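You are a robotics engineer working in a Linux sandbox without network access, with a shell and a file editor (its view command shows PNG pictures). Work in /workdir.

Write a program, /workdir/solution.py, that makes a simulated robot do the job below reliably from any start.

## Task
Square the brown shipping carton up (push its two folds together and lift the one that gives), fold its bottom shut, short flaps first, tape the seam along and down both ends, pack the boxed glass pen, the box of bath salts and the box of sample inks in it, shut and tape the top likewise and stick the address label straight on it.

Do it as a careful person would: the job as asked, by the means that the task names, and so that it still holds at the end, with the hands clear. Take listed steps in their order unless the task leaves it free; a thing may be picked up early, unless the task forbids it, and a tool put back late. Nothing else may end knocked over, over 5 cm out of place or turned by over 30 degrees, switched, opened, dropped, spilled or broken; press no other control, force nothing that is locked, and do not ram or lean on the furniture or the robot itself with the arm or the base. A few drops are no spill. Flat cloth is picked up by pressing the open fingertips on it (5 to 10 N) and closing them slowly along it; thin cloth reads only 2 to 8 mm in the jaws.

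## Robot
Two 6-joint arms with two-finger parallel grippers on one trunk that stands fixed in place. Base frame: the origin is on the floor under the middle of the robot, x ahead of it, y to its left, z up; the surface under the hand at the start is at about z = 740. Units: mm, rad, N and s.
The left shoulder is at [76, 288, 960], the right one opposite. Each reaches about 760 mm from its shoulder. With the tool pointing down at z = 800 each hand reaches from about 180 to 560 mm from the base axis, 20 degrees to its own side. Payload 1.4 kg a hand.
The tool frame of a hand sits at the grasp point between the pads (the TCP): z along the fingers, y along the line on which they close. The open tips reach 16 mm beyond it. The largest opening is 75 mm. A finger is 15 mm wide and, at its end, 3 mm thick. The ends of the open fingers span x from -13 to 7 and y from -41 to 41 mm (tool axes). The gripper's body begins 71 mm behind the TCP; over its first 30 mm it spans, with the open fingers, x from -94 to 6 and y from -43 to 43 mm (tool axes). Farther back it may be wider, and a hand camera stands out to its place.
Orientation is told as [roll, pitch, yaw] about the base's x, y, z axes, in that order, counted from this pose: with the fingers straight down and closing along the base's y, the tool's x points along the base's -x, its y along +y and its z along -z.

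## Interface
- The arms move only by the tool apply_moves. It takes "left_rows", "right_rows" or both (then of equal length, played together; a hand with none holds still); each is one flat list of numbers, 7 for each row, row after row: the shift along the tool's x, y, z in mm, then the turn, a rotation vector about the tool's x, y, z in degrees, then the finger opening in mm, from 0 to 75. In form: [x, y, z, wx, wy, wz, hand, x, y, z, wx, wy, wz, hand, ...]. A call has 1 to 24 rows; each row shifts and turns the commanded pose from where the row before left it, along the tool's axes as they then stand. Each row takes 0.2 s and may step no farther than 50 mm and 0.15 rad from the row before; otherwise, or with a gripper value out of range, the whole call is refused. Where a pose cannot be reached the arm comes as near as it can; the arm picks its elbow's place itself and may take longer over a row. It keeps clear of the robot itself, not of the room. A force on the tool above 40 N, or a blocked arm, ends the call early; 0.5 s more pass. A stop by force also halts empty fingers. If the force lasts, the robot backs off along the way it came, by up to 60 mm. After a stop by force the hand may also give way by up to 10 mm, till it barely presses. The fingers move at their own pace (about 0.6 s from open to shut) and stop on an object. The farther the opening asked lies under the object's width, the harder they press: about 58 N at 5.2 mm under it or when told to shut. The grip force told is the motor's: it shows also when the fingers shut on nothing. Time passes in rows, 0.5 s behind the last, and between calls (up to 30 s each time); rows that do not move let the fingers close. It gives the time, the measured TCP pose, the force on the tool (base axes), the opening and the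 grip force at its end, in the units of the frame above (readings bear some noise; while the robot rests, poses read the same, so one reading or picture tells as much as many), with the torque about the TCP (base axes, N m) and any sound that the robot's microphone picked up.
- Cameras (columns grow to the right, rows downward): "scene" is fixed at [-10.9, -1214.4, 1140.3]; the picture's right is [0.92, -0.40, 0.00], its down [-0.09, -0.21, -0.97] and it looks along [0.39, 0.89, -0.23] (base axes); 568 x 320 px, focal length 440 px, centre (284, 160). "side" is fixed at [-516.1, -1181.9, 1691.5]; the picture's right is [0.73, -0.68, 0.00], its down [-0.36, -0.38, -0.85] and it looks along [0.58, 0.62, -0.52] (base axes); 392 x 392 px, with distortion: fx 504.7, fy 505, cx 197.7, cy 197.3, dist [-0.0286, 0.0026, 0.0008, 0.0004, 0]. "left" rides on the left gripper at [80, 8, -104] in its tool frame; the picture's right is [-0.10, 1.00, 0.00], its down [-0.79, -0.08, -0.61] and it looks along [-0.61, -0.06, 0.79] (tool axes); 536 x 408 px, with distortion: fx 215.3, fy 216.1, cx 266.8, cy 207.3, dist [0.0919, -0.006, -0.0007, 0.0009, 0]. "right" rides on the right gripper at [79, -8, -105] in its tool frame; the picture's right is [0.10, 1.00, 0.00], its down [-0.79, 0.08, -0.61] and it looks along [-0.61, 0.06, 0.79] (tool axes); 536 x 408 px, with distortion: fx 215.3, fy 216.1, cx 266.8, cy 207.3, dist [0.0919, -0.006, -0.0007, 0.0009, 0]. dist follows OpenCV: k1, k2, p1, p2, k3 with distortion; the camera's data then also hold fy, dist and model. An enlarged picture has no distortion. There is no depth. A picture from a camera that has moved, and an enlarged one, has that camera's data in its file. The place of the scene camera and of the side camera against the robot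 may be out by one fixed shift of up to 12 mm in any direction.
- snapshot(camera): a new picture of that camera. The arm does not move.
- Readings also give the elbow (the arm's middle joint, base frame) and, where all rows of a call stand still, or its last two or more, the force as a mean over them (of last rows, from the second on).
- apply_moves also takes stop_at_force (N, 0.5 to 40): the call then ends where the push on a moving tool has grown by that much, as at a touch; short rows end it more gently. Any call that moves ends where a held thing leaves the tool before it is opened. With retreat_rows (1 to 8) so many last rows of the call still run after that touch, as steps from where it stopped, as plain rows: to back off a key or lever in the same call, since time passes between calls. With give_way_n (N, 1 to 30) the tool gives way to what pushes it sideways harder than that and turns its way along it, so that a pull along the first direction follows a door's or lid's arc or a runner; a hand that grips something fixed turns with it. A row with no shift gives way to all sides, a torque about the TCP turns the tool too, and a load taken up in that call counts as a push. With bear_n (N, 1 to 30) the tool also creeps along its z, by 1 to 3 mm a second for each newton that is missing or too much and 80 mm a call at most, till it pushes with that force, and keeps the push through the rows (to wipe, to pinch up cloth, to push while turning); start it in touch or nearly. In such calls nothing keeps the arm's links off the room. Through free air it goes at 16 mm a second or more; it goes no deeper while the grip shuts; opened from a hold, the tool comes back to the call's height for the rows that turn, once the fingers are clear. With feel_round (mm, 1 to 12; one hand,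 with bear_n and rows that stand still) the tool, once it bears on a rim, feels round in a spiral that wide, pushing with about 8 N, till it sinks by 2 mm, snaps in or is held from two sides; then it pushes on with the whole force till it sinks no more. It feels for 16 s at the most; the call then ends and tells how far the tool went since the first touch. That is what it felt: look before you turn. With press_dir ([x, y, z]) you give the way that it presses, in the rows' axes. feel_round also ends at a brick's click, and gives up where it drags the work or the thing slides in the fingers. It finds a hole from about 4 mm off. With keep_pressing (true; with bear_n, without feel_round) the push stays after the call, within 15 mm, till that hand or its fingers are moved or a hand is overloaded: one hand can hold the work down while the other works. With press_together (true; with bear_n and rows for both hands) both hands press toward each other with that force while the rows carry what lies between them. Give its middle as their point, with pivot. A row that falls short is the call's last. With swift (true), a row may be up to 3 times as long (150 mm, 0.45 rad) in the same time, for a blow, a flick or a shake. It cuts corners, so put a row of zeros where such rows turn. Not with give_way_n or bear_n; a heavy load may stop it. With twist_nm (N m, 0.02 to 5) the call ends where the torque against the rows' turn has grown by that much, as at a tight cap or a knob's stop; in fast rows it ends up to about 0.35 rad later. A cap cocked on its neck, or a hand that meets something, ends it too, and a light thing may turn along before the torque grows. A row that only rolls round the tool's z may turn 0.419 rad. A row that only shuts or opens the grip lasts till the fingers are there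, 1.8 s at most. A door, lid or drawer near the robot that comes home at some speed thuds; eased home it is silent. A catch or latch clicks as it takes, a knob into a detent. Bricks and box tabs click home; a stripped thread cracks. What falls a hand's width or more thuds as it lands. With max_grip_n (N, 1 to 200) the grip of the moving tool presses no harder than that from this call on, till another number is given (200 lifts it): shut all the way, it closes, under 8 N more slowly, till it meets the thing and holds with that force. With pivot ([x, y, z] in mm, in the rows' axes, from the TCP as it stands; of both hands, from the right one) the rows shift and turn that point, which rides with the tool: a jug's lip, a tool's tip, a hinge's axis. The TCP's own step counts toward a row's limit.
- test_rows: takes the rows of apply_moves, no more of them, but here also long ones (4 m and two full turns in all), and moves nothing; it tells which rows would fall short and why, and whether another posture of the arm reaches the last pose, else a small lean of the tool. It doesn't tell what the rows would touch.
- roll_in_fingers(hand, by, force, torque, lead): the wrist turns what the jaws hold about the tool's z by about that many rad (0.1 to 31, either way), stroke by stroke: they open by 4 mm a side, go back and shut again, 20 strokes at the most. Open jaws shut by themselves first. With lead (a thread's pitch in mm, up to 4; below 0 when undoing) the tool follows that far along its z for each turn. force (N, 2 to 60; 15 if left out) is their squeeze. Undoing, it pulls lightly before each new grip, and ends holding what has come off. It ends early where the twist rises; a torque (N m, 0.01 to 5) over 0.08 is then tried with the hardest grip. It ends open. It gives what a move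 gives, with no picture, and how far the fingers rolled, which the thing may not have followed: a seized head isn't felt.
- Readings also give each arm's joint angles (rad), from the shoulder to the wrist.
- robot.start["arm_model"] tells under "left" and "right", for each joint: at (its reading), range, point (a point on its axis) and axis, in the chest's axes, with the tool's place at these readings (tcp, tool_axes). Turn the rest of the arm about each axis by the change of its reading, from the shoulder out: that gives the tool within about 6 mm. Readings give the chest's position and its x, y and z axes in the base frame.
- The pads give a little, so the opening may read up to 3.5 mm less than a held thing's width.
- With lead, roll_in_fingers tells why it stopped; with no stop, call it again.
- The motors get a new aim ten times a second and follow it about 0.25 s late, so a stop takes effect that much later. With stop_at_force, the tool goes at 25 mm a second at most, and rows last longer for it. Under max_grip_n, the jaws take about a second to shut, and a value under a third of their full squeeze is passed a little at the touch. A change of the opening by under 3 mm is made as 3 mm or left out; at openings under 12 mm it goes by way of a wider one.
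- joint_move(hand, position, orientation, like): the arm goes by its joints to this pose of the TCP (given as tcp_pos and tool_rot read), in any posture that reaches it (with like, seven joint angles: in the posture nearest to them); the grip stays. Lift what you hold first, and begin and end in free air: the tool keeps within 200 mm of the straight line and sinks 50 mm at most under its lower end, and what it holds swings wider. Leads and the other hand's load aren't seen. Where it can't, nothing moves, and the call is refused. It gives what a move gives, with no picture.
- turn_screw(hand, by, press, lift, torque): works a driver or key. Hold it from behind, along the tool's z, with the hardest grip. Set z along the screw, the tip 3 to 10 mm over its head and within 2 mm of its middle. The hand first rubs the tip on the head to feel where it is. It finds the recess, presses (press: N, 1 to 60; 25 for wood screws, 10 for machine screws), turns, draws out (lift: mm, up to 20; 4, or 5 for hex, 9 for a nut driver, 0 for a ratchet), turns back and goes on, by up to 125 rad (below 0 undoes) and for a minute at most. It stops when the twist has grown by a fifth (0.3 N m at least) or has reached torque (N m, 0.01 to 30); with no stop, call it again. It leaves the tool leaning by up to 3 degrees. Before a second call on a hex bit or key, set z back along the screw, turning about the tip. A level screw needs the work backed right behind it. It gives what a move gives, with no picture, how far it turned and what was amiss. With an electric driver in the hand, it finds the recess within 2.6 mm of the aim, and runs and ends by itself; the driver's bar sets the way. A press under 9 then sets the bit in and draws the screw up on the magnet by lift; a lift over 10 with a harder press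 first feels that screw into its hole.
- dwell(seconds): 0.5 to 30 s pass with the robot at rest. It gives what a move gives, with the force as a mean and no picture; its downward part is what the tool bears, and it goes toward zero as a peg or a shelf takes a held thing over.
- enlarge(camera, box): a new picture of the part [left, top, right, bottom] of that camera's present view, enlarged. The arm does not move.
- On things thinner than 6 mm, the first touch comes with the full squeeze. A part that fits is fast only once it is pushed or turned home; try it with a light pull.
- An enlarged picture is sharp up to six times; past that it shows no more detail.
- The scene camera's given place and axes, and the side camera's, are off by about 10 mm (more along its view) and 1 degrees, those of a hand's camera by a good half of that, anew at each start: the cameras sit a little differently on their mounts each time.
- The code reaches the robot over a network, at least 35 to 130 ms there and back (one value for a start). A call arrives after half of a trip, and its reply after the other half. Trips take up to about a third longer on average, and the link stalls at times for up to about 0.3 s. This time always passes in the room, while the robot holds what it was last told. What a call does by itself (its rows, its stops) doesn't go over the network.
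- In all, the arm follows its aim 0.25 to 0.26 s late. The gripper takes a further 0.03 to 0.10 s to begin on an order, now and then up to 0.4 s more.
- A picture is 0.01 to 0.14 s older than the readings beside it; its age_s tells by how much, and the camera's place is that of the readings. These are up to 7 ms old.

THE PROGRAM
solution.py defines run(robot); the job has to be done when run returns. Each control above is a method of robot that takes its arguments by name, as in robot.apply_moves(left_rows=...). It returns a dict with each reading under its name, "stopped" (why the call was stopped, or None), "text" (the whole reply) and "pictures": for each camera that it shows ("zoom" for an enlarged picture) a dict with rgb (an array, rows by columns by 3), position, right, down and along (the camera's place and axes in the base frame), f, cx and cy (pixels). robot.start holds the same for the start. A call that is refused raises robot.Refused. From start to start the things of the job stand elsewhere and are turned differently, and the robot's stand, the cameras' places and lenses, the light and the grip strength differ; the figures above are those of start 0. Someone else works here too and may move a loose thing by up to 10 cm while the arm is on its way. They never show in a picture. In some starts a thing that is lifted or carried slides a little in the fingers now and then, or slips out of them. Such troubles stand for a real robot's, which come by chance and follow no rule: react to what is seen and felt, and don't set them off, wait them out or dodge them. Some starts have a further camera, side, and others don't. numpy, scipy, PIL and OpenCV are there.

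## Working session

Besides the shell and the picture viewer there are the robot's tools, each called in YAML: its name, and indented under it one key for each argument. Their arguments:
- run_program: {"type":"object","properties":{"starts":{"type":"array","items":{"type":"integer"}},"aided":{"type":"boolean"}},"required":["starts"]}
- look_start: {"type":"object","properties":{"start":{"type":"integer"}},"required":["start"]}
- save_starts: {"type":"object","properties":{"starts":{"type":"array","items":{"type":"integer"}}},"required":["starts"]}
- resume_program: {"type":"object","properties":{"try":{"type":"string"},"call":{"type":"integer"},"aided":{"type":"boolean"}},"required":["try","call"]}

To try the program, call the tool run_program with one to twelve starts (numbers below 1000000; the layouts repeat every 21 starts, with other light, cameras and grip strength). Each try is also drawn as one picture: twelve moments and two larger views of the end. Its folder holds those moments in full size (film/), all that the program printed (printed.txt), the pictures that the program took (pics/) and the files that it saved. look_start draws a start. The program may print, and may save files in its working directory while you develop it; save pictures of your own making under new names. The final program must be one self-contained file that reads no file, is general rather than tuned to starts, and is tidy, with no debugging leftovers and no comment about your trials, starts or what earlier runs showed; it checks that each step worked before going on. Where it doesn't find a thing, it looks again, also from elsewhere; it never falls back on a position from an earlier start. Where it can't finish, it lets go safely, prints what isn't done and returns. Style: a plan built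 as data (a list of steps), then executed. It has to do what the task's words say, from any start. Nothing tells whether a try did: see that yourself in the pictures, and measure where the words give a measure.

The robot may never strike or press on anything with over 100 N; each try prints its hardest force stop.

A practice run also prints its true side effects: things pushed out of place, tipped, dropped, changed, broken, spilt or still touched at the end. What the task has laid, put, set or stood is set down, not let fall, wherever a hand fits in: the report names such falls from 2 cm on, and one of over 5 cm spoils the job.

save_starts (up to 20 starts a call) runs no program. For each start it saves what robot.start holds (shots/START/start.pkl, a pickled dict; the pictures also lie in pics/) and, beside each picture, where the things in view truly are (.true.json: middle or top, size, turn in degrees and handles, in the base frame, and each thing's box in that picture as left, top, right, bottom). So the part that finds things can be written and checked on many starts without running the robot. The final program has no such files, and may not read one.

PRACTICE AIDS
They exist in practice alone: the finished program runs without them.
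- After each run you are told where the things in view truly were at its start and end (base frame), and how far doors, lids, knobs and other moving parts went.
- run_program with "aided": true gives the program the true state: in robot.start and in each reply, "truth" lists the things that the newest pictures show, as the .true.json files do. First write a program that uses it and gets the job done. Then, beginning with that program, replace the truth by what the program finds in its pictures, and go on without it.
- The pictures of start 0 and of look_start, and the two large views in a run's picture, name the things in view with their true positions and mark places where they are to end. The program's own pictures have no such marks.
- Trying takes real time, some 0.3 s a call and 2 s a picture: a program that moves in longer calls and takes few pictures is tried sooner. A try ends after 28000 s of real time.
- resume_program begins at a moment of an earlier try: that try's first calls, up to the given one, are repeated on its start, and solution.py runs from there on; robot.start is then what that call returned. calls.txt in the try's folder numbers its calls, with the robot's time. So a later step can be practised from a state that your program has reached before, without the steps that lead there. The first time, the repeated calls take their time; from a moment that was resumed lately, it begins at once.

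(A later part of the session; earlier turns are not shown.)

run_program:
  starts: [13,14,15,16,22,32]
  aided: true

```text
start 13: the program ran to its end; ended at 1446 s after 888 calls; force stops 0; side effects: none; picture: runs/084_start13/film.png
truly, at the start (base frame, mm): brown shipping carton middle [452.0, -136.0, 742.0], turned -69.0 degrees; boxed glass pen middle [336.0, 133.0, 756.0], turned -91.0 degrees; brown shipping carton inside top [406.0, -153.0, 818.0], turned -69.0 degrees; box of bath salts middle [484.0, 131.0, 760.0], turned -66.0 degrees; box of sample inks middle [609.0, 254.0, 762.0], turned -85.0 degrees; address label middle [607.0, 122.0, 815.0], turned -85.0 degrees; brown shipping carton left bottom flap middle [354.0, -130.0, 748.0], turned to 0.0 degrees (shut 90.0, open 0.0); brown shipping carton front bottom flap middle [365.0, -169.0, 742.0], turned to 0.0 degrees (shut 90.0, open 0.0); brown shipping carton left wall middle [438.0, -98.0, 748.0], turned to 2.0 degrees (shut 90.0, open 0.0); brown shipping carton left top flap middle [522.0, -67.0, 748.0], turned to 0.0 degrees (shut 90.0, open 0.0); brown shipping carton back bottom flap middle [417.0, -309.0, 751.0], turned to 0.0 degrees (shut 90.0, open 0.0); brown shipping carton front top flap middle [540.0, -103.0, 742.0], turned to 0.0 degrees (shut 90.0, open 0.0); brown shipping carton back wall middle [505.0, -276.0, 751.0], turned to 178.0 degrees (shut 90.0, open 0.0); brown shipping carton right bottom flap middle [435.0, -345.0, 744.0], turned to -0.0 degrees (shut 90.0, open 0.0); brown shipping carton back top flap middle [593.0, -243.0, 751.0], turned to 0.0 degrees (shut 90.0, open 0.0); label feeder middle [633.0, 124.0, 777.0], turned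 -85.0 degrees
truly, at the end (base frame, mm): brown shipping carton middle [519.0, -107.0, 797.0], turned -55.0 degrees; boxed glass pen middle [497.0, -124.0, 764.0], turned 126.0 degrees; brown shipping carton inside top [456.0, -151.0, 748.0], turned -55.0 degrees; box of bath salts middle [446.0, -163.0, 767.0], turned 125.0 degrees; box of sample inks middle [443.0, -168.0, 810.0], turned 36.0 degrees; address label middle [434.0, -157.0, 855.0], turned -145.0 degrees; brown shipping carton back top flap middle [429.0, -179.0, 853.0], turned to 90.2 degrees (shut 90.0, open 0.0); brown shipping carton back wall middle [397.0, -201.0, 797.0], turned to 92.6 degrees (shut 90.0, open 0.0); brown shipping carton right top flap middle [502.0, -219.0, 849.0], turned to 89.9 degrees (shut 90.0, open 0.0); brown shipping carton right wall middle [526.0, -249.0, 797.0], turned to 87.4 degrees (shut 90.0, open 0.0); brown shipping carton left top flap middle [414.0, -88.0, 849.0], turned to 89.9 degrees (shut 90.0, open 0.0); brown shipping carton front top flap middle [488.0, -129.0, 853.0], turned to 90.2 degrees (shut 90.0, open 0.0); brown shipping carton back bottom flap middle [429.0, -179.0, 742.0], turned to 90.0 degrees (shut 90.0, open 0.0); red tape gun middle [515.0, -551.0, 769.0], turned 31.0 degrees; brown shipping carton left wall middle [391.0, -58.0, 797.0], turned to 87.4 degrees (shut 90.0, open 0.0); brown shipping carton left bottom flap middle [414.0, -88.0, 745.0], turned to 89.7 degrees (shut 90.0, open 0.0)
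truly, parts that move: brown shipping carton left bottom flap turns from 90 (shut) to 0 (open) degrees: 0 at the start, 0 to 147.8 on the way, 89.7 at the end; brown shipping carton front bottom flap turns from 90 (shut) to 0 (open) degrees: 0 at the start, -1.6 to 90.3 on the way, 90 at the end; brown shipping carton left wall turns from 90 (shut) to 0 (open) degrees: 2 at the start, 2 to 135 on the way, 87.4 at the end; brown shipping carton left top flap turns from 90 (shut) to 0 (open) degrees: 0 at the start, 0 to 143.6 on the way, 89.9 at the end; brown shipping carton back bottom flap turns from 90 (shut) to 0 (open) degrees: 0 at the start, -2 to 90.3 on the way, 90 at the end; brown shipping carton front top flap turns from 90 (shut) to 0 (open) degrees: 0 at the start, -0.4 to 90.3 on the way, 90.2 at the end; brown shipping carton back wall turns from 90 (shut) to 0 (open) degrees: 178 at the start, 45 to 178 on the way, 92.6 at the end; brown shipping carton right bottom flap turns from 90 (shut) to 0 (open) degrees: -0 at the start, -0 to 141.5 on the way, 89.7 at the end
Done.

start 14: the program ran to its end; ended at 1768 s after 956 calls; force stops 0; side effects: none; picture: runs/084_start14/film.png
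truly, at the start (base frame, mm): brown shipping carton middle [372.0, -91.0, 742.0], turned -76.0 degrees; boxed glass pen middle [350.0, 91.0, 756.0], turned -11.0 degrees; brown shipping carton inside top [323.0, -103.0, 818.0], turned -76.0 degrees; box of bath salts middle [282.0, 338.0, 760.0], turned -42.0 degrees; box of sample inks middle [408.0, 230.0, 762.0], turned -75.0 degrees; address label middle [527.0, 110.0, 815.0], turned -100.0 degrees; brown shipping carton left bottom flap middle [275.0, -74.0, 748.0], turned to 0.0 degrees (shut 90.0, open 0.0); brown shipping carton front bottom flap middle [280.0, -114.0, 742.0], turned to 0.0 degrees (shut 90.0, open 0.0); brown shipping carton left wall middle [362.0, -52.0, 748.0], turned to 2.0 degrees (shut 90.0, open 0.0); brown shipping carton back bottom flap middle [316.0, -259.0, 751.0], turned to 0.0 degrees (shut 90.0, open 0.0); brown shipping carton left top flap middle [450.0, -31.0, 748.0], turned to 0.0 degrees (shut 90.0, open 0.0); label feeder middle [552.0, 106.0, 777.0], turned -100.0 degrees; brown shipping carton back wall middle [407.0, -237.0, 751.0], turned to 178.0 degrees (shut 90.0, open 0.0); brown shipping carton front top flap middle [463.0, -69.0, 742.0], turned to 0.0 degrees (shut 90.0, open 0.0); brown shipping carton right bottom flap middle [329.0, -297.0, 744.0], turned to -0.0 degrees (shut 90.0, open 0.0); brown shipping carton right wall middle [416.0, -276.0, 744.0], turned to 2.0 degrees (shut 90.0, open 0.0)
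truly, at the end (base frame, mm): brown shipping carton middle [429.0, -183.0, 871.0], turned -87.0 degrees; boxed glass pen middle [421.0, 427.0, 756.0], turned 90.0 degrees; brown shipping carton inside top [506.0, -178.0, 921.0], turned -87.0 degrees; box of bath salts middle [282.0, 338.0, 760.0], turned -42.0 degrees; box of sample inks middle [408.0, 230.0, 762.0], turned -75.0 degrees; address label middle [527.0, 110.0, 815.0], turned -100.0 degrees; brown shipping carton right wall middle [513.0, -298.0, 871.0], turned to 87.4 degrees (shut 90.0, open 0.0); brown shipping carton left wall middle [499.0, -65.0, 871.0], turned to 87.4 degrees (shut 90.0, open 0.0); brown shipping carton right bottom flap middle [512.0, -260.0, 923.0], turned to 90.0 degrees (shut 90.0, open 0.0); brown shipping carton left bottom flap middle [500.0, -103.0, 923.0], turned to 89.9 degrees (shut 90.0, open 0.0); brown shipping carton right top flap middle [513.0, -298.0, 782.0], turned to 0.0 degrees (shut 90.0, open 0.0); brown shipping carton left top flap middle [499.0, -65.0, 782.0], turned to 0.0 degrees (shut 90.0, open 0.0); brown shipping carton back bottom flap middle [545.0, -183.0, 927.0], turned to 90.2 degrees (shut 90.0, open 0.0); brown shipping carton front bottom flap middle [467.0, -181.0, 927.0], turned to 90.2 degrees (shut 90.0, open 0.0); brown shipping carton back wall middle [583.0, -180.0, 871.0], turned to 92.6 degrees (shut 90.0, open 0.0); label feeder middle [552.0, 106.0, 777.0], turned -100.0 degrees
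truly, parts that move: brown shipping carton left bottom flap turns from 90 (shut) to 0 (open) degrees: 0 at the start, 0 to 145.1 on the way, 89.9 at the end; brown shipping carton front bottom flap turns from 90 (shut) to 0 (open) degrees: 0 at the start, -1.8 to 90.3 on the way, 90.2 at the end; brown shipping carton left wall turns from 90 (shut) to 0 (open) degrees: 2 at the start, 2 to 135 on the way, 87.4 at the end; brown shipping carton back bottom flap turns from 90 (shut) to 0 (open) degrees: 0 at the start, -1.6 to 90.3 on the way, 90.2 at the end; brown shipping carton left top flap turns from 90 (shut) to 0 (open) degrees: 0 at the start, 0 to 0 on the way, 0 at the end; brown shipping carton back wall turns from 90 (shut) to 0 (open) degrees: 178 at the start, 45 to 178 on the way, 92.6 at the end; brown shipping carton front top flap turns from 90 (shut) to 0 (open) degrees: 0 at the start, -8.7 to 0.5 on the way, 0.5 at the end; brown shipping carton right bottom flap turns from 90 (shut) to 0 (open) degrees: -0 at the start, -0 to 149.7 on the way, 90 at the end
tape the bottom: a hand has lost what it held
stand the carton upright: the carton does not come to where the hands can work on it
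stand the carton upright: the carton does not come to where the hands can work on it
stopped after step 12

start 15: the program ran to its end; ended at 487 s after 242 calls; force stops 0; side effects: none; picture: runs/084_start15/film.png
truly, at the start (base frame, mm): brown shipping carton middle [307.0, -242.0, 742.0], turned -77.0 degrees; boxed glass pen middle [266.0, 76.0, 756.0], turned 81.0 degrees; brown shipping carton inside top [258.0, -253.0, 818.0], turned -77.0 degrees; box of bath salts middle [388.0, 132.0, 760.0], turned -91.0 degrees; box of sample inks middle [385.0, -26.0, 762.0], turned -3.0 degrees; address label middle [492.0, 17.0, 815.0], turned -91.0 degrees; brown shipping carton left wall middle [297.0, -203.0, 748.0], turned to 2.0 degrees (shut 90.0, open 0.0); brown shipping carton left bottom flap middle [210.0, -224.0, 748.0], turned to 0.0 degrees (shut 90.0, open 0.0); brown shipping carton left top flap middle [385.0, -182.0, 748.0], turned to 0.0 degrees (shut 90.0, open 0.0); brown shipping carton front bottom flap middle [215.0, -264.0, 742.0], turned to 0.0 degrees (shut 90.0, open 0.0); brown shipping carton front top flap middle [398.0, -220.0, 742.0], turned to 0.0 degrees (shut 90.0, open 0.0); brown shipping carton back wall middle [342.0, -388.0, 751.0], turned to 178.0 degrees (shut 90.0, open 0.0); brown shipping carton back bottom flap middle [250.0, -409.0, 751.0], turned to 0.0 degrees (shut 90.0, open 0.0); brown shipping carton back top flap middle [433.0, -366.0, 751.0], turned to 0.0 degrees (shut 90.0, open 0.0); brown shipping carton right wall middle [351.0, -427.0, 744.0], turned to 2.0 degrees (shut 90.0, open 0.0); brown shipping carton right bottom flap middle [263.0, -448.0, 744.0], turned to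 -0.0 degrees (shut 90.0, open 0.0)
truly, at the end (base frame, mm): brown shipping carton middle [323.0, -215.0, 742.0], turned -88.0 degrees; boxed glass pen middle [540.0, 273.0, 756.0], turned 90.0 degrees; brown shipping carton inside top [274.0, -217.0, 818.0], turned -88.0 degrees; box of bath salts middle [416.0, 298.0, 760.0], turned 90.0 degrees; box of sample inks middle [293.0, 299.0, 762.0], turned 60.0 degrees; address label middle [492.0, 17.0, 815.0], turned -91.0 degrees; brown shipping carton left bottom flap middle [232.0, -178.0, 748.0], turned to 0.0 degrees (shut 90.0, open 0.0); brown shipping carton left wall middle [322.0, -175.0, 748.0], turned to 2.0 degrees (shut 90.0, open 0.0); brown shipping carton back wall middle [329.0, -365.0, 751.0], turned to 178.0 degrees (shut 90.0, open 0.0); brown shipping carton back bottom flap middle [235.0, -368.0, 751.0], turned to 0.0 degrees (shut 90.0, open 0.0); brown shipping carton front bottom flap middle [230.0, -218.0, 742.0], turned to 0.0 degrees (shut 90.0, open 0.0); brown shipping carton right bottom flap middle [240.0, -408.0, 744.0], turned to -0.0 degrees (shut 90.0, open 0.0); brown shipping carton right wall middle [330.0, -405.0, 744.0], turned to 2.0 degrees (shut 90.0, open 0.0); brown shipping carton left top flap middle [412.0, -172.0, 748.0], turned to 0.0 degrees (shut 90.0, open 0.0); brown shipping carton back top flap middle [422.0, -362.0, 751.0], turned to 0.0 degrees (shut 90.0, open 0.0); brown shipping carton front top flap middle [417.0, -212.0, 742.0], turned to 0.0 degrees (shut 90.0, open 0.0)
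truly, parts that move: brown shipping carton left wall turns from 90 (shut) to 0 (open) degrees: 2 at the start, 2 to 2 on the way, 2 at the end; brown shipping carton left bottom flap turns from 90 (shut) to 0 (open) degrees: 0 at the start, 0 to 0 on the way, 0 at the end; brown shipping carton left top flap turns from 90 (shut) to 0 (open) degrees: 0 at the start, 0 to 0 on the way, 0 at the end; brown shipping carton front bottom flap turns from 90 (shut) to 0 (open) degrees: 0 at the start, 0 to 0 on the way, 0 at the end; brown shipping carton front top flap turns from 90 (shut) to 0 (open) degrees: 0 at the start, 0 to 0 on the way, 0 at the end; brown shipping carton back wall turns from 90 (shut) to 0 (open) degrees: 178 at the start, 178 to 178 on the way, 178 at the end; brown shipping carton back bottom flap turns from 90 (shut) to 0 (open) degrees: 0 at the start, 0 to 0 on the way, 0 at the end; brown shipping carton back top flap turns from 90 (shut) to 0 (open) degrees: 0 at the start, 0 to 0 on the way, 0 at the end
choose where to work: there is no room to work in
choose where to work: there is no room to work in
choose where to work: there is no room to work in
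stopped after step 6

start 16: the program ran to its end; ended at 1591 s after 975 calls; force stops 0; side effects: none; picture: runs/084_start16/film.png
truly, at the start (base frame, mm): boxed glass pen middle [380.0, 177.0, 756.0], turned -89.0 degrees; brown shipping carton inside top [388.0, -189.0, 818.0], turned -100.0 degrees; box of bath salts middle [539.0, 236.0, 760.0], turned 145.0 degrees; box of sample inks middle [380.0, -2.0, 762.0], turned 158.0 degrees; address label middle [620.0, 78.0, 815.0], turned -78.0 degrees; brown shipping carton left bottom flap middle [355.0, -143.0, 748.0], turned to 0.0 degrees (shut 90.0, open 0.0); brown shipping carton front bottom flap middle [345.0, -182.0, 742.0], turned to 0.0 degrees (shut 90.0, open 0.0); brown shipping carton left wall middle [444.0, -158.0, 748.0], turned to 2.0 degrees (shut 90.0, open 0.0); brown shipping carton back bottom flap middle [319.0, -329.0, 751.0], turned to 0.0 degrees (shut 90.0, open 0.0); brown shipping carton back wall middle [411.0, -346.0, 751.0], turned to 178.0 degrees (shut 90.0, open 0.0); brown shipping carton right bottom flap middle [316.0, -369.0, 744.0], turned to -0.0 degrees (shut 90.0, open 0.0); brown shipping carton left top flap middle [533.0, -174.0, 748.0], turned to 0.0 degrees (shut 90.0, open 0.0); brown shipping carton front top flap middle [530.0, -214.0, 742.0], turned to 0.0 degrees (shut 90.0, open 0.0); brown shipping carton right wall middle [404.0, -385.0, 744.0], turned to 2.0 degrees (shut 90.0, open 0.0); brown shipping carton back top flap middle [504.0, -362.0, 751.0], turned to 0.0 degrees (shut 90.0, open 0.0); brown shipping carton right top flap middle [493.0, -401.0, 744.0], turned to -0.0 degrees (shut 90.0, open 0.0)
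truly, at the end (base frame, mm): brown shipping carton middle [496.0, -136.0, 797.0], turned -54.0 degrees; boxed glass pen middle [477.0, -152.0, 764.0], turned 125.0 degrees; brown shipping carton inside top [434.0, -181.0, 748.0], turned -54.0 degrees; box of sample inks middle [419.0, -194.0, 810.0], turned -144.0 degrees; address label middle [417.0, -187.0, 855.0], turned -144.0 degrees; brown shipping carton back top flap middle [406.0, -208.0, 853.0], turned to 90.3 degrees (shut 90.0, open 0.0); brown shipping carton back wall middle [375.0, -230.0, 797.0], turned to 92.5 degrees (shut 90.0, open 0.0); brown shipping carton right top flap middle [480.0, -248.0, 849.0], turned to 90.8 degrees (shut 90.0, open 0.0); brown shipping carton right wall middle [503.0, -278.0, 797.0], turned to 87.5 degrees (shut 90.0, open 0.0); brown shipping carton left top flap middle [391.0, -118.0, 849.0], turned to 90.0 degrees (shut 90.0, open 0.0); brown shipping carton front top flap middle [465.0, -158.0, 853.0], turned to 90.2 degrees (shut 90.0, open 0.0); brown shipping carton back bottom flap middle [406.0, -208.0, 742.0], turned to 90.0 degrees (shut 90.0, open 0.0); brown shipping carton right bottom flap middle [480.0, -248.0, 745.0], turned to 89.7 degrees (shut 90.0, open 0.0); brown shipping carton left wall middle [367.0, -88.0, 797.0], turned to 87.5 degrees (shut 90.0, open 0.0); brown shipping carton left bottom flap middle [391.0, -118.0, 745.0], turned to 89.7 degrees (shut 90.0, open 0.0); brown shipping carton front bottom flap middle [465.0, -158.0, 742.0], turned to 90.0 degrees (shut 90.0, open 0.0)
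truly, parts that move: brown shipping carton left bottom flap turns from 90 (shut) to 0 (open) degrees: 0 at the start, 0 to 146.3 on the way, 89.7 at the end; brown shipping carton front bottom flap turns from 90 (shut) to 0 (open) degrees: 0 at the start, 0 to 90.3 on the way, 90 at the end; brown shipping carton left wall turns from 90 (shut) to 0 (open) degrees: 2 at the start, 2 to 135 on the way, 87.5 at the end; brown shipping carton back bottom flap turns from 90 (shut) to 0 (open) degrees: 0 at the start, 0 to 90.3 on the way, 90 at the end; brown shipping carton back wall turns from 90 (shut) to 0 (open) degrees: 178 at the start, 45 to 178 on the way, 92.5 at the end; brown shipping carton right bottom flap turns from 90 (shut) to 0 (open) degrees: -0 at the start, -0 to 150.3 on the way, 89.7 at the end; brown shipping carton left top flap turns from 90 (shut) to 0 (open) degrees: 0 at the start, 0 to 145 on the way, 90 at the end; brown shipping carton front top flap turns from 90 (shut) to 0 (open) degrees: 0 at the start, -0.1 to 90.3 on the way, 90.2 at the end
Done.

start 22: the program ran to its end; ended at 1660 s after 1049 calls; force stops 0; side effects: none; picture: runs/084_start22/film.png
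truly, at the start (base frame, mm): boxed glass pen middle [414.0, 174.0, 756.0], turned -82.0 degrees; brown shipping carton inside top [443.0, -267.0, 818.0], turned -90.0 degrees; box of bath salts middle [540.0, 165.0, 760.0], turned 107.0 degrees; box of sample inks middle [438.0, -63.0, 762.0], turned 173.0 degrees; address label middle [650.0, 15.0, 815.0], turned -82.0 degrees; brown shipping carton left bottom flap middle [403.0, -226.0, 748.0], turned to 0.0 degrees (shut 90.0, open 0.0); brown shipping carton front bottom flap middle [399.0, -266.0, 742.0], turned to 0.0 degrees (shut 90.0, open 0.0); brown shipping carton left wall middle [493.0, -227.0, 748.0], turned to 2.0 degrees (shut 90.0, open 0.0); brown shipping carton back bottom flap middle [398.0, -416.0, 751.0], turned to 0.0 degrees (shut 90.0, open 0.0); brown shipping carton left top flap middle [583.0, -227.0, 748.0], turned to 0.0 degrees (shut 90.0, open 0.0); brown shipping carton right bottom flap middle [402.0, -456.0, 744.0], turned to -0.0 degrees (shut 90.0, open 0.0); brown shipping carton back wall middle [492.0, -417.0, 751.0], turned to 178.0 degrees (shut 90.0, open 0.0); brown shipping carton front top flap middle [587.0, -267.0, 742.0], turned to 0.0 degrees (shut 90.0, open 0.0); brown shipping carton right wall middle [492.0, -457.0, 744.0], turned to 2.0 degrees (shut 90.0, open 0.0)
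truly, at the end (base frame, mm): brown shipping carton middle [511.0, -114.0, 797.0], turned -48.0 degrees; boxed glass pen middle [492.0, -131.0, 764.0], turned -48.0 degrees; brown shipping carton inside top [454.0, -165.0, 748.0], turned -48.0 degrees; box of bath salts middle [443.0, -176.0, 767.0], turned 132.0 degrees; box of sample inks middle [442.0, -182.0, 810.0], turned -138.0 degrees; address label middle [433.0, -173.0, 855.0], turned -138.0 degrees; brown shipping carton back top flap middle [429.0, -195.0, 853.0], turned to 90.3 degrees (shut 90.0, open 0.0); brown shipping carton back wall middle [400.0, -220.0, 797.0], turned to 92.0 degrees (shut 90.0, open 0.0); brown shipping carton right top flap middle [507.0, -227.0, 849.0], turned to 90.0 degrees (shut 90.0, open 0.0); brown shipping carton left top flap middle [404.0, -108.0, 848.0], turned to 91.4 degrees (shut 90.0, open 0.0); brown shipping carton right wall middle [534.0, -254.0, 797.0], turned to 88.0 degrees (shut 90.0, open 0.0); brown shipping carton front top flap middle [483.0, -140.0, 853.0], turned to 90.3 degrees (shut 90.0, open 0.0); brown shipping carton back bottom flap middle [429.0, -195.0, 742.0], turned to 90.0 degrees (shut 90.0, open 0.0); brown shipping carton right bottom flap middle [507.0, -227.0, 745.0], turned to 89.7 degrees (shut 90.0, open 0.0); brown shipping carton left wall middle [378.0, -80.0, 797.0], turned to 88.0 degrees (shut 90.0, open 0.0); brown shipping carton left bottom flap middle [404.0, -108.0, 745.0], turned to 89.7 degrees (shut 90.0, open 0.0)
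truly, parts that move: brown shipping carton left bottom flap turns from 90 (shut) to 0 (open) degrees: 0 at the start, 0 to 150.8 on the way, 89.7 at the end; brown shipping carton front bottom flap turns from 90 (shut) to 0 (open) degrees: 0 at the start, -0.8 to 90.4 on the way, 90 at the end; brown shipping carton left wall turns from 90 (shut) to 0 (open) degrees: 2 at the start, 2 to 135 on the way, 88 at the end; brown shipping carton back bottom flap turns from 90 (shut) to 0 (open) degrees: 0 at the start, -0.5 to 90.4 on the way, 90 at the end; brown shipping carton left top flap turns from 90 (shut) to 0 (open) degrees: 0 at the start, 0 to 151.3 on the way, 91.4 at the end; brown shipping carton right bottom flap turns from 90 (shut) to 0 (open) degrees: -0 at the start, -0 to 150.9 on the way, 89.7 at the end; brown shipping carton back wall turns from 90 (shut) to 0 (open) degrees: 178 at the start, 45 to 178 on the way, 92 at the end; brown shipping carton front top flap turns from 90 (shut) to 0 (open) degrees: 0 at the start, -0.1 to 90.4 on the way, 90.3 at the end
pack the inks: a move has been stopped short
pack the inks: a hand has lost what it held
Done.

start 32: the program ran to its end; ended at 2076 s after 1287 calls; force stops 0; side effects: none; picture: runs/084_start32/film.png
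truly, at the start (base frame, mm): brown shipping carton middle [471.0, -138.0, 742.0], turned -80.0 degrees; boxed glass pen middle [401.0, 272.0, 756.0], turned 113.0 degrees; brown shipping carton inside top [422.0, -146.0, 818.0], turned -80.0 degrees; box of bath salts middle [511.0, 205.0, 760.0], turned -92.0 degrees; box of sample inks middle [597.0, 73.0, 762.0], turned 161.0 degrees; address label middle [604.0, 197.0, 815.0], turned -94.0 degrees; brown shipping carton left bottom flap middle [376.0, -113.0, 748.0], turned to 0.0 degrees (shut 90.0, open 0.0); brown shipping carton front bottom flap middle [379.0, -153.0, 742.0], turned to 0.0 degrees (shut 90.0, open 0.0); brown shipping carton left wall middle [465.0, -98.0, 748.0], turned to 2.0 degrees (shut 90.0, open 0.0); brown shipping carton back bottom flap middle [404.0, -301.0, 751.0], turned to 0.0 degrees (shut 90.0, open 0.0); brown shipping carton right bottom flap middle [414.0, -340.0, 744.0], turned to -0.0 degrees (shut 90.0, open 0.0); brown shipping carton back wall middle [496.0, -286.0, 751.0], turned to 178.0 degrees (shut 90.0, open 0.0); brown shipping carton left top flap middle [553.0, -83.0, 748.0], turned to 0.0 degrees (shut 90.0, open 0.0); brown shipping carton front top flap middle [564.0, -122.0, 742.0], turned to 0.0 degrees (shut 90.0, open 0.0); brown shipping carton right wall middle [503.0, -325.0, 744.0], turned to 2.0 degrees (shut 90.0, open 0.0); brown shipping carton back top flap middle [589.0, -270.0, 751.0], turned to 0.0 degrees (shut 90.0, open 0.0)
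truly, at the end (base frame, mm): brown shipping carton middle [500.0, -121.0, 797.0], turned -48.0 degrees; boxed glass pen middle [482.0, -142.0, 764.0], turned 130.0 degrees; brown shipping carton inside top [443.0, -172.0, 748.0], turned -48.0 degrees; box of bath salts middle [430.0, -182.0, 767.0], turned -48.0 degrees; box of sample inks middle [424.0, -187.0, 810.0], turned 43.0 degrees; address label middle [429.0, -174.0, 855.0], turned -138.0 degrees; brown shipping carton back top flap middle [412.0, -196.0, 853.0], turned to 90.3 degrees (shut 90.0, open 0.0); brown shipping carton back wall middle [384.0, -222.0, 797.0], turned to 89.1 degrees (shut 90.0, open 0.0); brown shipping carton right top flap middle [495.0, -229.0, 848.0], turned to 91.7 degrees (shut 90.0, open 0.0); brown shipping carton left top flap middle [389.0, -113.0, 849.0], turned to 90.0 degrees (shut 90.0, open 0.0); brown shipping carton right wall middle [520.0, -258.0, 797.0], turned to 90.9 degrees (shut 90.0, open 0.0); brown shipping carton front top flap middle [471.0, -146.0, 853.0], turned to 90.2 degrees (shut 90.0, open 0.0); brown shipping carton back bottom flap middle [412.0, -196.0, 742.0], turned to 90.0 degrees (shut 90.0, open 0.0); brown shipping carton left wall middle [363.0, -85.0, 797.0], turned to 90.9 degrees (shut 90.0, open 0.0); brown shipping carton left bottom flap middle [389.0, -113.0, 745.0], turned to 89.7 degrees (shut 90.0, open 0.0); brown shipping carton front bottom flap middle [471.0, -146.0, 742.0], turned to 90.0 degrees (shut 90.0, open 0.0)
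truly, parts that move: brown shipping carton left bottom flap turns from 90 (shut) to 0 (open) degrees: 0 at the start, 0 to 147.1 on the way, 89.7 at the end; brown shipping carton front bottom flap turns from 90 (shut) to 0 (open) degrees: 0 at the start, 0 to 90.4 on the way, 90 at the end; brown shipping carton left wall turns from 90 (shut) to 0 (open) degrees: 2 at the start, 2 to 135 on the way, 90.9 at the end; brown shipping carton back bottom flap turns from 90 (shut) to 0 (open) degrees: 0 at the start, 0 to 90.4 on the way, 90 at the end; brown shipping carton right bottom flap turns from 90 (shut) to 0 (open) degrees: -0 at the start, -0 to 152 on the way, 89.7 at the end; brown shipping carton back wall turns from 90 (shut) to 0 (open) degrees: 178 at the start, 45 to 178 on the way, 89.1 at the end; brown shipping carton left top flap turns from 90 (shut) to 0 (open) degrees: 0 at the start, 0 to 142.7 on the way, 90 at the end; brown shipping carton front top flap turns from 90 (shut) to 0 (open) degrees: 0 at the start, -0.9 to 90.4 on the way, 90.2 at the end
square the carton: the fingertips have slipped off the carton
tape the bottom: the tape does not stick
tape the bottom: a move has been stopped short
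pack the pen: the hand finds no way into the carton with the pen
pack the pen: the hand finds no way into the carton with the pen
pack the pen: the hand finds no way into the carton with the pen
Done.
```

```bash
cd /workdir
for n in 13 14 15 16 22 32; do echo "== $n"; grep -h "PRINT\|BAD\|AID\|IMPATIENT\|FAILED\|labelled" runs/084_start$n/log.txt | cut -c1-210; done
```

```text
== 13
864 1411s   labelled True {'name': 'address label', 'centre': [434.0, -157.0, 855.0], 'size': [76.0, 114.0, 0.0], 'yaw': -145.0, 'tilt': 0, 'foot_top_z': [855.0, 855.0], 'n': 864}
888 1446s PRINT Done.
== 14
527 986s PRINT tape the bottom: a hand has lost what it held @ tape>take>straight>play
783 1434s PRINT stand the carton upright: the carton does not come to where the hands can work on it @ turn_over>arrange
875 1618s PRINT stand the carton upright: the carton does not come to where the hands can work on it @ turn_over>arrange
956 1768s IMPATIENT
956 1768s PRINT stand the carton upright:  @ turn_over>arrange>push>work_along>go_to>settle>play><lambda>>_
956 1768s PRINT stopped after step 12 @ run>work>work>print>work>turn_over>arrange>push>work_along>go_to>settle>play><lambda>>_
== 15
58 117s PRINT choose where to work: there is no room to work in @ <lambda>>_>choose_sites>roomiest>first
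61 150s PRINT choose where to work: there is no room to work in @ <lambda>>_>choose_sites>roomiest>first
64 184s PRINT choose where to work: there is no room to work in @ <lambda>>_>choose_sites>roomiest>first
242 487s PRINT stopped after step 6 @ run>work
== 16
951 1559s   labelled True {'name': 'address label', 'centre': [417.0, -187.0, 855.0], 'size': [76.0, 114.0, 0.0], 'yaw': -144.0, 'tilt': 0, 'foot_top_z': [854.0, 855.0], 'n': 951}
975 1591s PRINT Done.
== 22
583 992s PRINT pack the inks: a move has been stopped short @ pack>move_goods>move>take>straight
585 994s PRINT pack the inks: a hand has lost what it held @ recover>withdraw>play
1022 1622s   labelled True {'name': 'address label', 'centre': [433.0, -173.0, 855.0], 'size': [76.0, 114.0, 0.0], 'yaw': -138.0, 'tilt': 0, 'foot_top_z': [854.0, 855.0], 'n': 1022}
1049 1660s PRINT Done.
== 32
59 122s   search label [602.3 193.8] -5 err [-9.1  1.   0.8] 0.2 tilt 0 BAD
82 180s   relook 1 inks [475.7 400.2] -90 err [ -4.4 -11.   -3.3] 0.5 tilt 0 BAD
110 215s   relook 1 tape gun [ 388.8 -614.6] 35 err [ 6.5 -8.5  0.3] 1.2 tilt 0 BAD
160 325s PRINT square the carton: the fingertips have slipped off the carton @ square>bend>bend
251 484s   true [432.9, -165.1, 41.8] up-1.00 c92.0 [0,92,0,89] [1,0,1,0] BAD
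318 575s   relook 0 tape gun [ 385.9 -621. ] 34 err [  0.6 -12.3   3.2] 0.6 tilt 0 BAD
321 577s   relook 1 tape gun [ 385.6 -620.7] 34 err [  0.6 -11.8   2.9] 0.6 tilt 0 BAD
366 651s PRINT tape the bottom: the tape does not stick @ tape>tape>stick
380 673s   relook 1 tape gun [ 385.9 -622. ] 33 err [  0.1 -11.6   3. ] 0.6 tilt 0 BAD
404 700s   true [470.8, -202.2, 51.9] up-1.00 c91.0 [90,92,90,90] [1,0,0,0] BAD
418 730s   true [481.1, -187.6, 47.5] up-1.00 c91.0 [90,92,90,90] [1,0,0,0] BAD
437 758s   true [442.6, -152.7, 37.3] up-1.00 c91.0 [90,92,90,90] [1,0,0,0] BAD
443 770s   relook 1 tape gun [ 386.5 -622.4] 33 err [  0.4 -12.3   2.7] 0.6 tilt 0 BAD
475 817s PRINT tape the bottom: a move has been stopped short @ tape>tape>straight
489 837s   relook 1 tape gun [ 386.7 -619.3] 33 err [  1.1 -11.5   2.1] 0.3 tilt 0 BAD
515 872s   true [438.7, -151.2, 35.6] up-1.00 c91.0 [90,92,90,90] [1,0,0,0] BAD
524 891s   relook 1 tape gun [ 386.5 -619.6] 33 err [  0.7 -11.6   2.4] 0.1 tilt 0 BAD
586 991s   relook 1 tape gun [ 385.9 -621.9] 33 err [ -1.3 -11.8   2. ] 0.2 tilt 0 BAD
689 1180s PRINT pack the pen: the hand finds no way into the carton with the pen @ pack>lower>first
720 1220s PRINT pack the pen: the hand finds no way into the carton with the pen @ pack>lower>first
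743 1253s PRINT pack the pen: the hand finds no way into the carton with the pen @ pack>lower>first
848 1414s   relook 1 inks [475.4 400. ] -90 err [ -4.3 -11.2  -4.1] 0.6 tilt 0 BAD
869 1446s   relook 0 inks [389.7  73.3] 151 err [13.6 -0.2 -0.5] 0.0 tilt 0 BAD
872 1448s   relook 1 inks [389.4  71.9] 151 err [13.2  1.1 -0.6] 0.1 tilt 0 BAD
1025 1672s   relook 1 tape gun [ 387.3 -620.7] 33 err [  0.5 -11.6   3.4] 0.2 tilt 0 BAD
1081 1765s   relook 1 tape gun [ 390.9 -617.1] 34 err [  0.3 -10.8   2.7] 0.2 tilt 0 BAD
1105 1790s   true [440.2, -171.9, 40.7] up1.00 c90.9 [90,90,90,90] [90,92,90,90] BAD
1113 1802s   relook 1 tape gun [ 391.1 -616.9] 34 err [  0.6 -10.7   1.7] -0.0 tilt 0 BAD
1169 1894s   relook 1 tape gun [ 389.6 -613.5] 30 err [  2.8 -11.1   2.7] 0.7 tilt 0 BAD
1177 1904s   true [441.7, -173.5, 40.4] up1.00 c90.9 [90,90,90,90] [90,92,90,90] BAD
1256 2038s   true [440.9, -172.7, 40.9] up1.00 c90.9 [90,90,90,90] [90,92,90,90] BAD
1258 2040s   labelled True {'name': 'address label', 'centre': [429.0, -174.0, 855.0], 'size': [76.0, 114.0, 0.0], 'yaw': -138.0, 'tilt': 0, 'foot_top_z': [854.0, 855.0], 'n': 1258}
1263 2048s   relook 0 tape gun [ 393.5 -606.7] 31 err [ 9.5 -7.1  0.6] 1.0 tilt 0 BAD
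1285 2072s   relook 1 tape gun [ 627.4 -556.2] 29 err [9.2 1.3 7.7] 2.0 tilt 0 BAD
1287 2076s PRINT Done.
```

View /workdir/runs/084_start13/film.png

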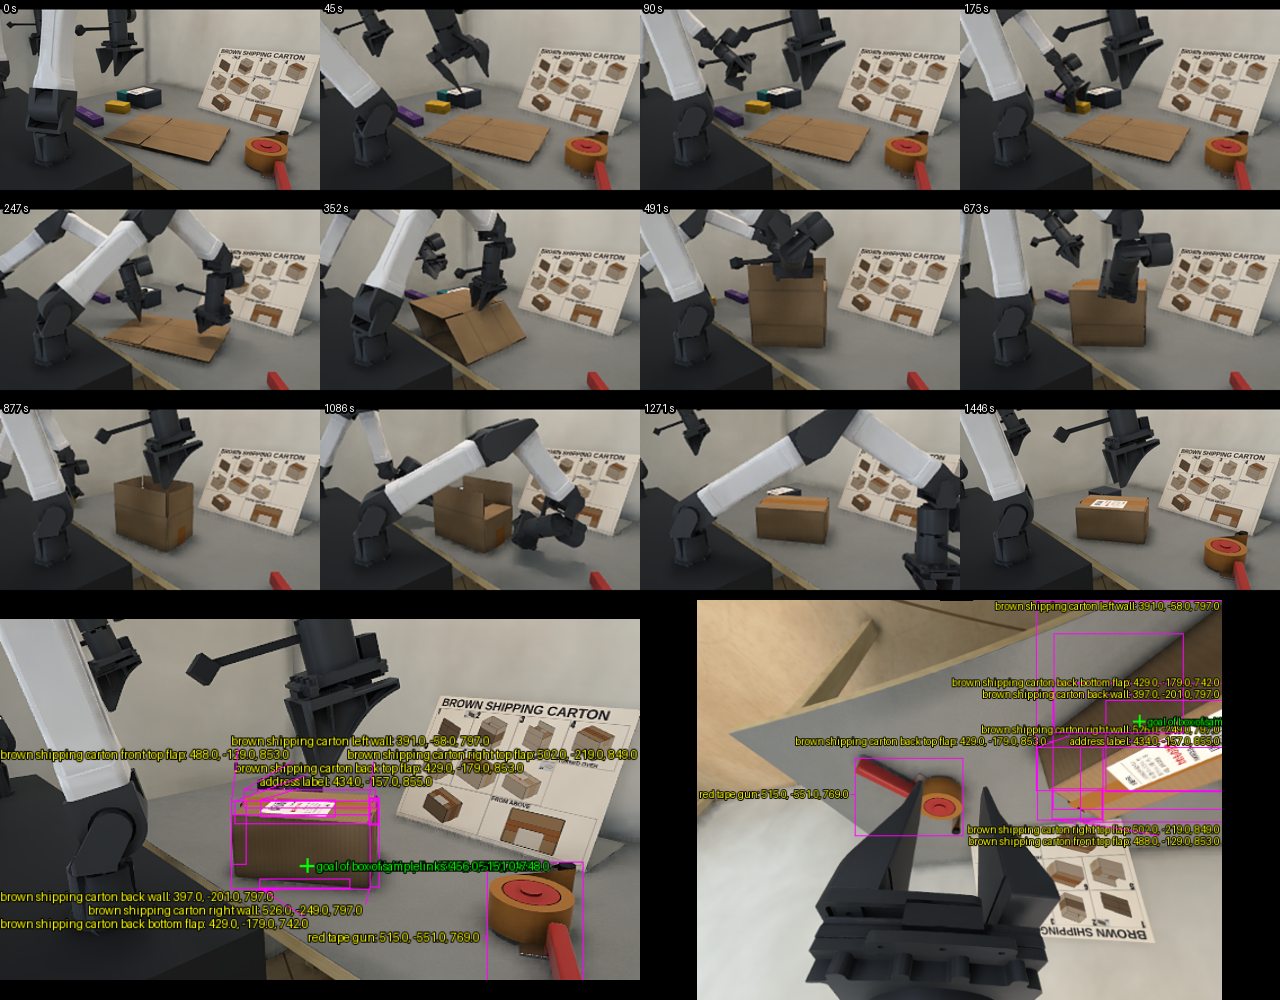

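```bash
cd /workdir && grep "sites\|table\|calib " runs/084_start14/log.txt | cut -c1-330; sed -n '/STEP 13 /,$p' runs/084_start14/log.txt | grep -v "borne\|true\|arrived" | cut -c1-150 | head -50
```

```text
45 105s STEP 2 find the table and the things on it
45 105s   calib [368.1 -91.  -75.9] [ 0.2  0.   0.1  1.2  0.4  1.2  0.3  1.  -0.9  0.1 -0.4] [ 0.3 -0.2  0.  -1.5 -0.6 -3.6 -0.3 -1.  -0.5 -0.1 -0.2]
53 119s   table [ 192. -800.] 0.0 board [ 703.8 -263.5]
53 119s   sites {1: [450, -165, 3], -1: [430, -170, 3], 0: [380.0, -200.0, 3.0]} {1: 40, -1: 40} {1: [405.0, -195.0, 11.0], -1: [430.0, -170.0, 3.0]} [ 450 -165    3]
685 1248s STEP 13 stand the carton upright
700 1275s   . pushed l[-0.8 -1.3  2. ] r[ 1.6  0.  -5.6] | [487.6, -146.3, 5.8] up-1.00 c87.4 [90,90,90,90] [0,0,0,0]
705 1284s   seen [490.2, -145.0, 5.7] up-1.00 c88.0 [90,90,90,90] [0,0,3,2] cpu1
714 1301s   . pushed l[0.2 0.4 1. ] r[ 0.8 -0.2 -4.1] | [491.2, -164.3, 4.1] up-1.00 c87.4 [90,90,90,90] [0,0,0,0]
719 1310s   seen [491.6, -163.6, 3.9] up-1.00 c88.3 [90,90,90,90] [2,3,5,2] cpu1
726 1324s   . pushed l[1.  1.7 0.9] r[ 0.4 -0.  -5.4] | [492.8, -179.6, 3.8] up-1.00 c87.4 [90,90,90,90] [0,0,0,0]
731 1333s   seen [494.1, -179.4, 3.9] up-1.00 c87.6 [90,90,90,90] [3,4,5,1] cpu1
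739 1348s   . pushed l[-1.3 -0.2 -0.3] r[ 0.4 -0.8 -4.9] | [492.1, -167.9, 3.5] up-1.00 c87.4 [90,90,90,90] [0,0,0,0]
744 1358s   seen [494.1, -166.5, 3.2] up-1.00 c87.5 [90,90,90,90] [1,4,5,2] cpu1
753 1373s   . pushed l[1.8 1.  1.6] r[ 0.3  0.2 -2.1] | [493.6, -180.9, 3.3] up-1.00 c87.4 [90,90,90,90] [0,0,0,0]
758 1383s   seen [495.0, -180.2, 3.5] up-1.00 c87.2 [90,90,90,90] [1,3,5,3] cpu1
767 1401s   . pushed l[-1.5 -0.7 -2.3] r[-0.2  0.1 -6.1] | [493.6, -167.4, 2.9] up-1.00 c87.4 [90,90,90,90] [0,0,0,0]
773 1414s   seen [495.7, -166.4, 2.9] up-1.00 c86.6 [90,90,90,90] [1,2,5,2] cpu1
782 1432s   . pushed l[1.4 1.  1.9] r[ 1.5  0.1 -2.8] | [494.7, -180.8, 3.3] up-1.00 c87.4 [90,90,90,90] [0,0,0,0]
783 1434s PRINT stand the carton upright: the carton does not come to where the hands can work on it @ turn_over>arrange
790 1444s   seen [496.0, -180.6, 3.5] up-1.00 c87.9 [90,90,90,90] [1,0,5,0] cpu1
799 1462s   . pushed l[-0.6 -0.7 -3.9] r[-0.1 -0.4 -7. ] | [494.3, -167.8, 3.2] up-1.00 c87.4 [90,90,90,90] [0,0,0,0]
804 1473s   seen [496.6, -166.7, 3.4] up-1.00 c88.2 [90,90,90,90] [1,0,5,1] cpu1
811 1490s   . pushed l[0.6 1.2 1.7] r[ 0.7 -0.  -4.1] | [496.1, -180.0, 3.0] up-1.00 c87.4 [90,90,90,90] [0,0,0,0]
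816 1499s   seen [497.1, -179.4, 2.8] up-1.00 c88.1 [90,90,90,90] [2,4,5,1] cpu1
823 1514s   . pushed l[-0.4 -0.1 -3.1] r[-0.6 -0.4 -7.3] | [496.5, -168.1, 3.3] up-1.00 c87.4 [90,90,90,90] [0,0,0,0]
828 1525s   seen [498.0, -166.5, 3.1] up-1.00 c87.4 [90,90,90,90] [2,3,6,1] cpu1
835 1540s   . pushed l[0.9 0.3 0.5] r[ 0.6  0.  -4.5] | [497.8, -181.3, 3.5] up-1.00 c87.4 [90,90,90,90] [0,0,0,0]
840 1549s   seen [496.9, -179.2, 3.3] up-1.00 c87.9 [90,90,90,90] [4,0,5,1] cpu1
850 1567s   . pushed l[-0.1  0.2 -2.5] r[ 0.5 -0.7 -5.4] | [497.1, -167.9, 3.5] up-1.00 c87.4 [90,90,90,90] [0,0,0,0]
855 1577s   seen [499.1, -168.4, 3.4] up-1.00 c87.1 [90,90,90,90] [2,2,5,1] cpu1
862 1591s   . pushed l[1.7 0.2 1.1] r[ 0.5 -0.1 -5.6] | [499.1, -180.4, 3.1] up-1.00 c87.4 [90,90,90,90] [0,0,0,0]
867 1600s   seen [501.7, -180.3, 3.3] up-1.00 c86.6 [90,90,90,90] [0,2,5,1] cpu1
874 1616s   . pushed l[ 0.6 -0.3 -4.7] r[ 0.2  0.  -7.3] | [498.7, -167.4, 3.3] up-1.00 c87.4 [90,90,90,90] [0,0,0,0]
875 1618s PRINT stand the carton upright: the carton does not come to where the hands can work on it @ turn_over>arrange
882 1629s   seen [498.1, -167.1, 3.3] up-1.00 c87.7 [90,90,90,90] [3,1,5,1] cpu1
891 1644s   . pushed l[3.1 0.8 3.3] r[ 1.1  0.6 -2.8] | [500.2, -180.3, 3.1] up-1.00 c87.4 [90,90,90,90] [0,0,0,0]
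896 1653s   seen [500.7, -179.7, 3.2] up-1.00 c87.9 [90,90,90,90] [2,2,5,1] cpu1
903 1668s   . pushed l[ 2.  -0.6 -2.1] r[ 0.2 -0.8 -6.9] | [500.3, -167.8, 3.1] up-1.00 c87.4 [90,90,90,90] [0,0,0,0]
908 1676s   seen [502.0, -167.1, 3.0] up-1.00 c88.0 [90,90,90,90] [1,1,5,2] cpu0
917 1691s   . pushed l[ 2.9 -0.3  3.4] r[ 0.8 -0.7 -4.6] | [501.6, -181.5, 3.3] up-1.00 c87.4 [90,90,90,90] [0,0,0,0]
922 1700s   seen [502.1, -180.4, 3.1] up-1.00 c87.1 [90,90,90,90] [2,3,4,1] cpu1
931 1716s   . pushed l[ 0.4  0.5 -3.2] r[ 0.3 -0.1 -5.5] | [501.2, -167.3, 3.1] up-1.00 c87.4 [90,90,90,90] [0,0,0,0]
936 1726s   seen [502.9, -165.5, 3.0] up-1.00 c87.5 [90,90,90,90] [1,2,6,2] cpu1
945 1742s   . pushed l[ 2.5 -0.1  1.5] r[ 1.4 -0.6 -4.5] | [502.5, -181.2, 3.4] up-1.00 c87.4 [90,90,90,90] [0,0,0,0]
950 1753s   seen [505.7, -178.9, 3.3] up-1.00 c88.3 [90,90,90,90] [1,2,6,2] cpu1
956 1768s IMPATIENT
956 1768s PRINT stand the carton upright:  @ turn_over>arrange>push>work_along>go_to>settle>play><lambda>>_
956 1768s PRINT stopped after step 12 @ run>work>work>print>work>turn_over>arrange>push>work_along>go_to>settle>play><lambda>>_
```

```bash
cd /workdir && grep -v "borne\|CHECKP" runs/084_start15/log.txt | cut -c1-250 | head -60
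```

```text
0 0s STEP 0 find how the cameras sit on the hands
2 0s   end True cpu1
2 0s STEP 1 find the carton and calibrate the arms on it
49 101s   end True cpu13
49 101s STEP 2 find the table and the things on it
49 101s   calib [ 304.6 -240.9  -76.4] [-0.  -0.2  0.2  1.6  0.3  0.1  0.4  0.5 -1.3  0.2 -0.3] [ 0.1 -0.1 -0.   0.2 -0.3  2.3 -0.4 -0.5 -1.2  0.  -0.4]
58 117s   search label [488.   16.5] -1 err [ 1.2 -3.5  1. ] -0.5 tilt 0 
58 117s   search tape gun [ 474.  -674.5] -4 err [-1.8 -4.5 -2.9] 0.1 tilt 0 
58 117s   search pen [264.6  78.4] 81 err [ 2.4 -4.   1.2] -0.4 tilt 0 
58 117s   search bath salts [386.9 133.7] 89 err [-0.2 -5.3 -1.8] -0.7 tilt 0 
58 117s   search inks [385.1 -24.4] -2 err [ 4.8 -0.1 -3.6] -0.1 tilt 0 
58 117s   table [ 195.9 -963.9] 3.2 board [ 718.9 -311.9]
58 117s   end True cpu3
58 117s STEP 3 choose where to work
58 117s PRINT choose where to work: there is no room to work in @ <lambda>>_>choose_sites>roomiest>first
61 150s PRINT choose where to work: there is no room to work in @ <lambda>>_>choose_sites>roomiest>first
64 184s PRINT choose where to work: there is no room to work in @ <lambda>>_>choose_sites>roomiest>first
67 218s   sites {1: [435, -180, 3], -1: [430, -185, 3], 0: [320.0, -215.0, 3.0]} {1: 40, -1: 40} {1: [315.0, -240.0, 3.0], -1: [430.0, -185.0, 3.0]} [ 435 -180    3]
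67 218s   end True cpu586
67 218s STEP 4 move the goods out of the way
73 257s   relook 1 bath salts [386.7 132.4] 89 err [-1.5 -5.1 -3.7] -0.2 tilt 0 
78 263s   grasp0 bath salts [-2.1 -1.2 -0.6] [-0.  -1.4 -0. ] w 54.3 true-old [-6.9  1.4  3.9] 0
82 272s   grasp bath salts [ 0.1 -0.2  0.7] [0.1 1.6 0.1] w 54.3 true-old [-5.5 -0.1  3.4] 1
87 277s   relook 1 bath salts [413.9 301.8] -90 err [-1.5  6.1 -2.8] -0.8 tilt 0 
92 287s   relook 1 pen [263.8  77.5] 81 err [ 1.4 -3.4  0.2] -0.2 tilt 0 
100 296s   grasp0 pen [ 0.  -0.5  4.3] [-0.   0.8 -0.1] w 42.9 true-old [-3.5 -0.9  0.9] 0
103 302s   grasp pen [-0.  -0.3 -0.8] [ 0.  -1.7  0.3] w 42.9 true-old [-5.6  3.4  3. ] 0
110 309s   relook 1 pen [537.5 277.1] 90 err [ 0.5 -5.4 -0.4] -0.4 tilt 0 
116 318s   relook 1 inks [385.3 -25.5] -2 err [ 5.1 -1.2 -1.4] 0.4 tilt 0 
123 326s   grasp0 inks [-0.   0.9  1.1] [-0.  -1.4 -0.1] w 51.3 true-old [-4.9  2.2  2.6] 0
126 331s   grasp inks [ 0.  -0.3  1.3] [-0.  2. -0.] w 51.3 true-old [-10.3  -1.3  -0.4] 1
132 338s   relook 0 inks [292.2 302.2] 60 err [ 5.6 -5.3 -1.7] -0.7 tilt 0 
132 338s   end True cpu5
132 338s STEP 5 lay the tape gun ready
137 347s   relook 1 tape gun [ 469.8 -670.9] -4 err [-6.4 -1.2 -0.9] 0.4 tilt 0 
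146 355s   grasp0 tape gun [-1.3  0.7  0.8] [ 0.3 -0.2  0.4] w 21.7 true-old [7.3 2.2 2.5] 0
149 362s   grasp tape gun [-3.7 -0.3  3. ] [-0.1  0.4  0.2] w 21.7 true-old [ 1.5 -1.3 -1.1] 1
157 371s   relook 1 tape gun [ 299.7 -737.2] -144 err [ 4.1 -1.5  1.3] -0.6 tilt 0 
157 371s   end True cpu2
157 371s STEP 6 slide the flat carton to its site
162 382s   seen [321.9, -313.3, 13.6] up0.00 c1.9 [0,0,0,0] [0,0,0,0] cpu1
162 382s   true [322.4, -313.6, 14.1] up-0.00 c2.0 [0,0,0,0] [0,0,0,0] 
169 396s   . arrived l[ 0.3 -2.5  2.7] r[ 1.2  0.8 -0.1] | [322.5, -313.6, 14.0] up0.00 c2.0 [0,0,0,0] [0,0,0,0]
176 404s   seen [325.9, -297.0, 4.1] up0.00 c1.8 [0,0,0,0] [0,0,0,0] cpu1
176 404s   true [325.1, -295.9, 4.8] up-0.00 c2.0 [0,0,0,0] [0,0,0,0] 
180 408s   seen [325.6, -296.9, 4.4] up0.00 c1.6 [0,0,0,0] [0,0,0,0] cpu1
180 408s   true [325.1, -295.9, 4.8] up0.00 c2.0 [0,0,0,0] [0,0,0,0] 
186 416s   . arrived l[-0.4 -0.7 -0.1] r[ 1.8 -0.4  0.8] | [325.1, -295.9, 4.8] up0.00 c2.0 [0,0,0,0] [0,0,0,0]
193 425s   seen [324.4, -291.4, 3.2] up0.00 c1.6 [0,0,0,0] [0,0,0,0] cpu1
193 425s   true [322.7, -290.7, 3.8] up-0.00 c2.0 [0,0,0,0] [0,0,0,0] 
197 428s   seen [322.7, -291.7, 3.3] up0.00 c2.0 [0,0,0,0] [0,0,0,0] cpu1
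197 428s   true [322.7, -290.7, 3.8] up-0.00 c2.0 [0,0,0,0] [0,0,0,0] 
201 435s   . arrived l[-0.3 -0.6  0.4] r[ 0.3 -0.3 -0.5] | [322.7, -290.7, 3.8] up-0.00 c2.0 [0,0,0,0] [0,0,0,0]
208 443s   seen [322.3, -290.1, 3.3] up0.00 c1.8 [0,0,0,0] [0,0,0,0] cpu1
208 443s   true [322.7, -290.7, 3.8] up-0.00 c2.0 [0,0,0,0] [0,0,0,0] 
212 447s   seen [321.9, -290.2, 3.2] up0.00 c1.9 [0,0,0,0] [0,0,0,0] cpu1
212 447s   true [322.7, -290.7, 3.8] up-0.00 c2.0 [0,0,0,0] [0,0,0,0] 
218 455s   . arrived l[-1.4  1.6 -3.3] r[-0.6  0.5 -0.8] | [322.7, -290.7, 3.8] up-0.00 c2.0 [0,0,0,0] [0,0,0,0]
225 465s   seen [322.3, -291.9, 3.4] up0.00 c1.8 [0,0,0,0] [0,0,0,0] cpu1
225 465s   true [323.2, -290.7, 3.8] up-0.00 c2.0 [0,0,0,0] [0,0,0,0] 
```

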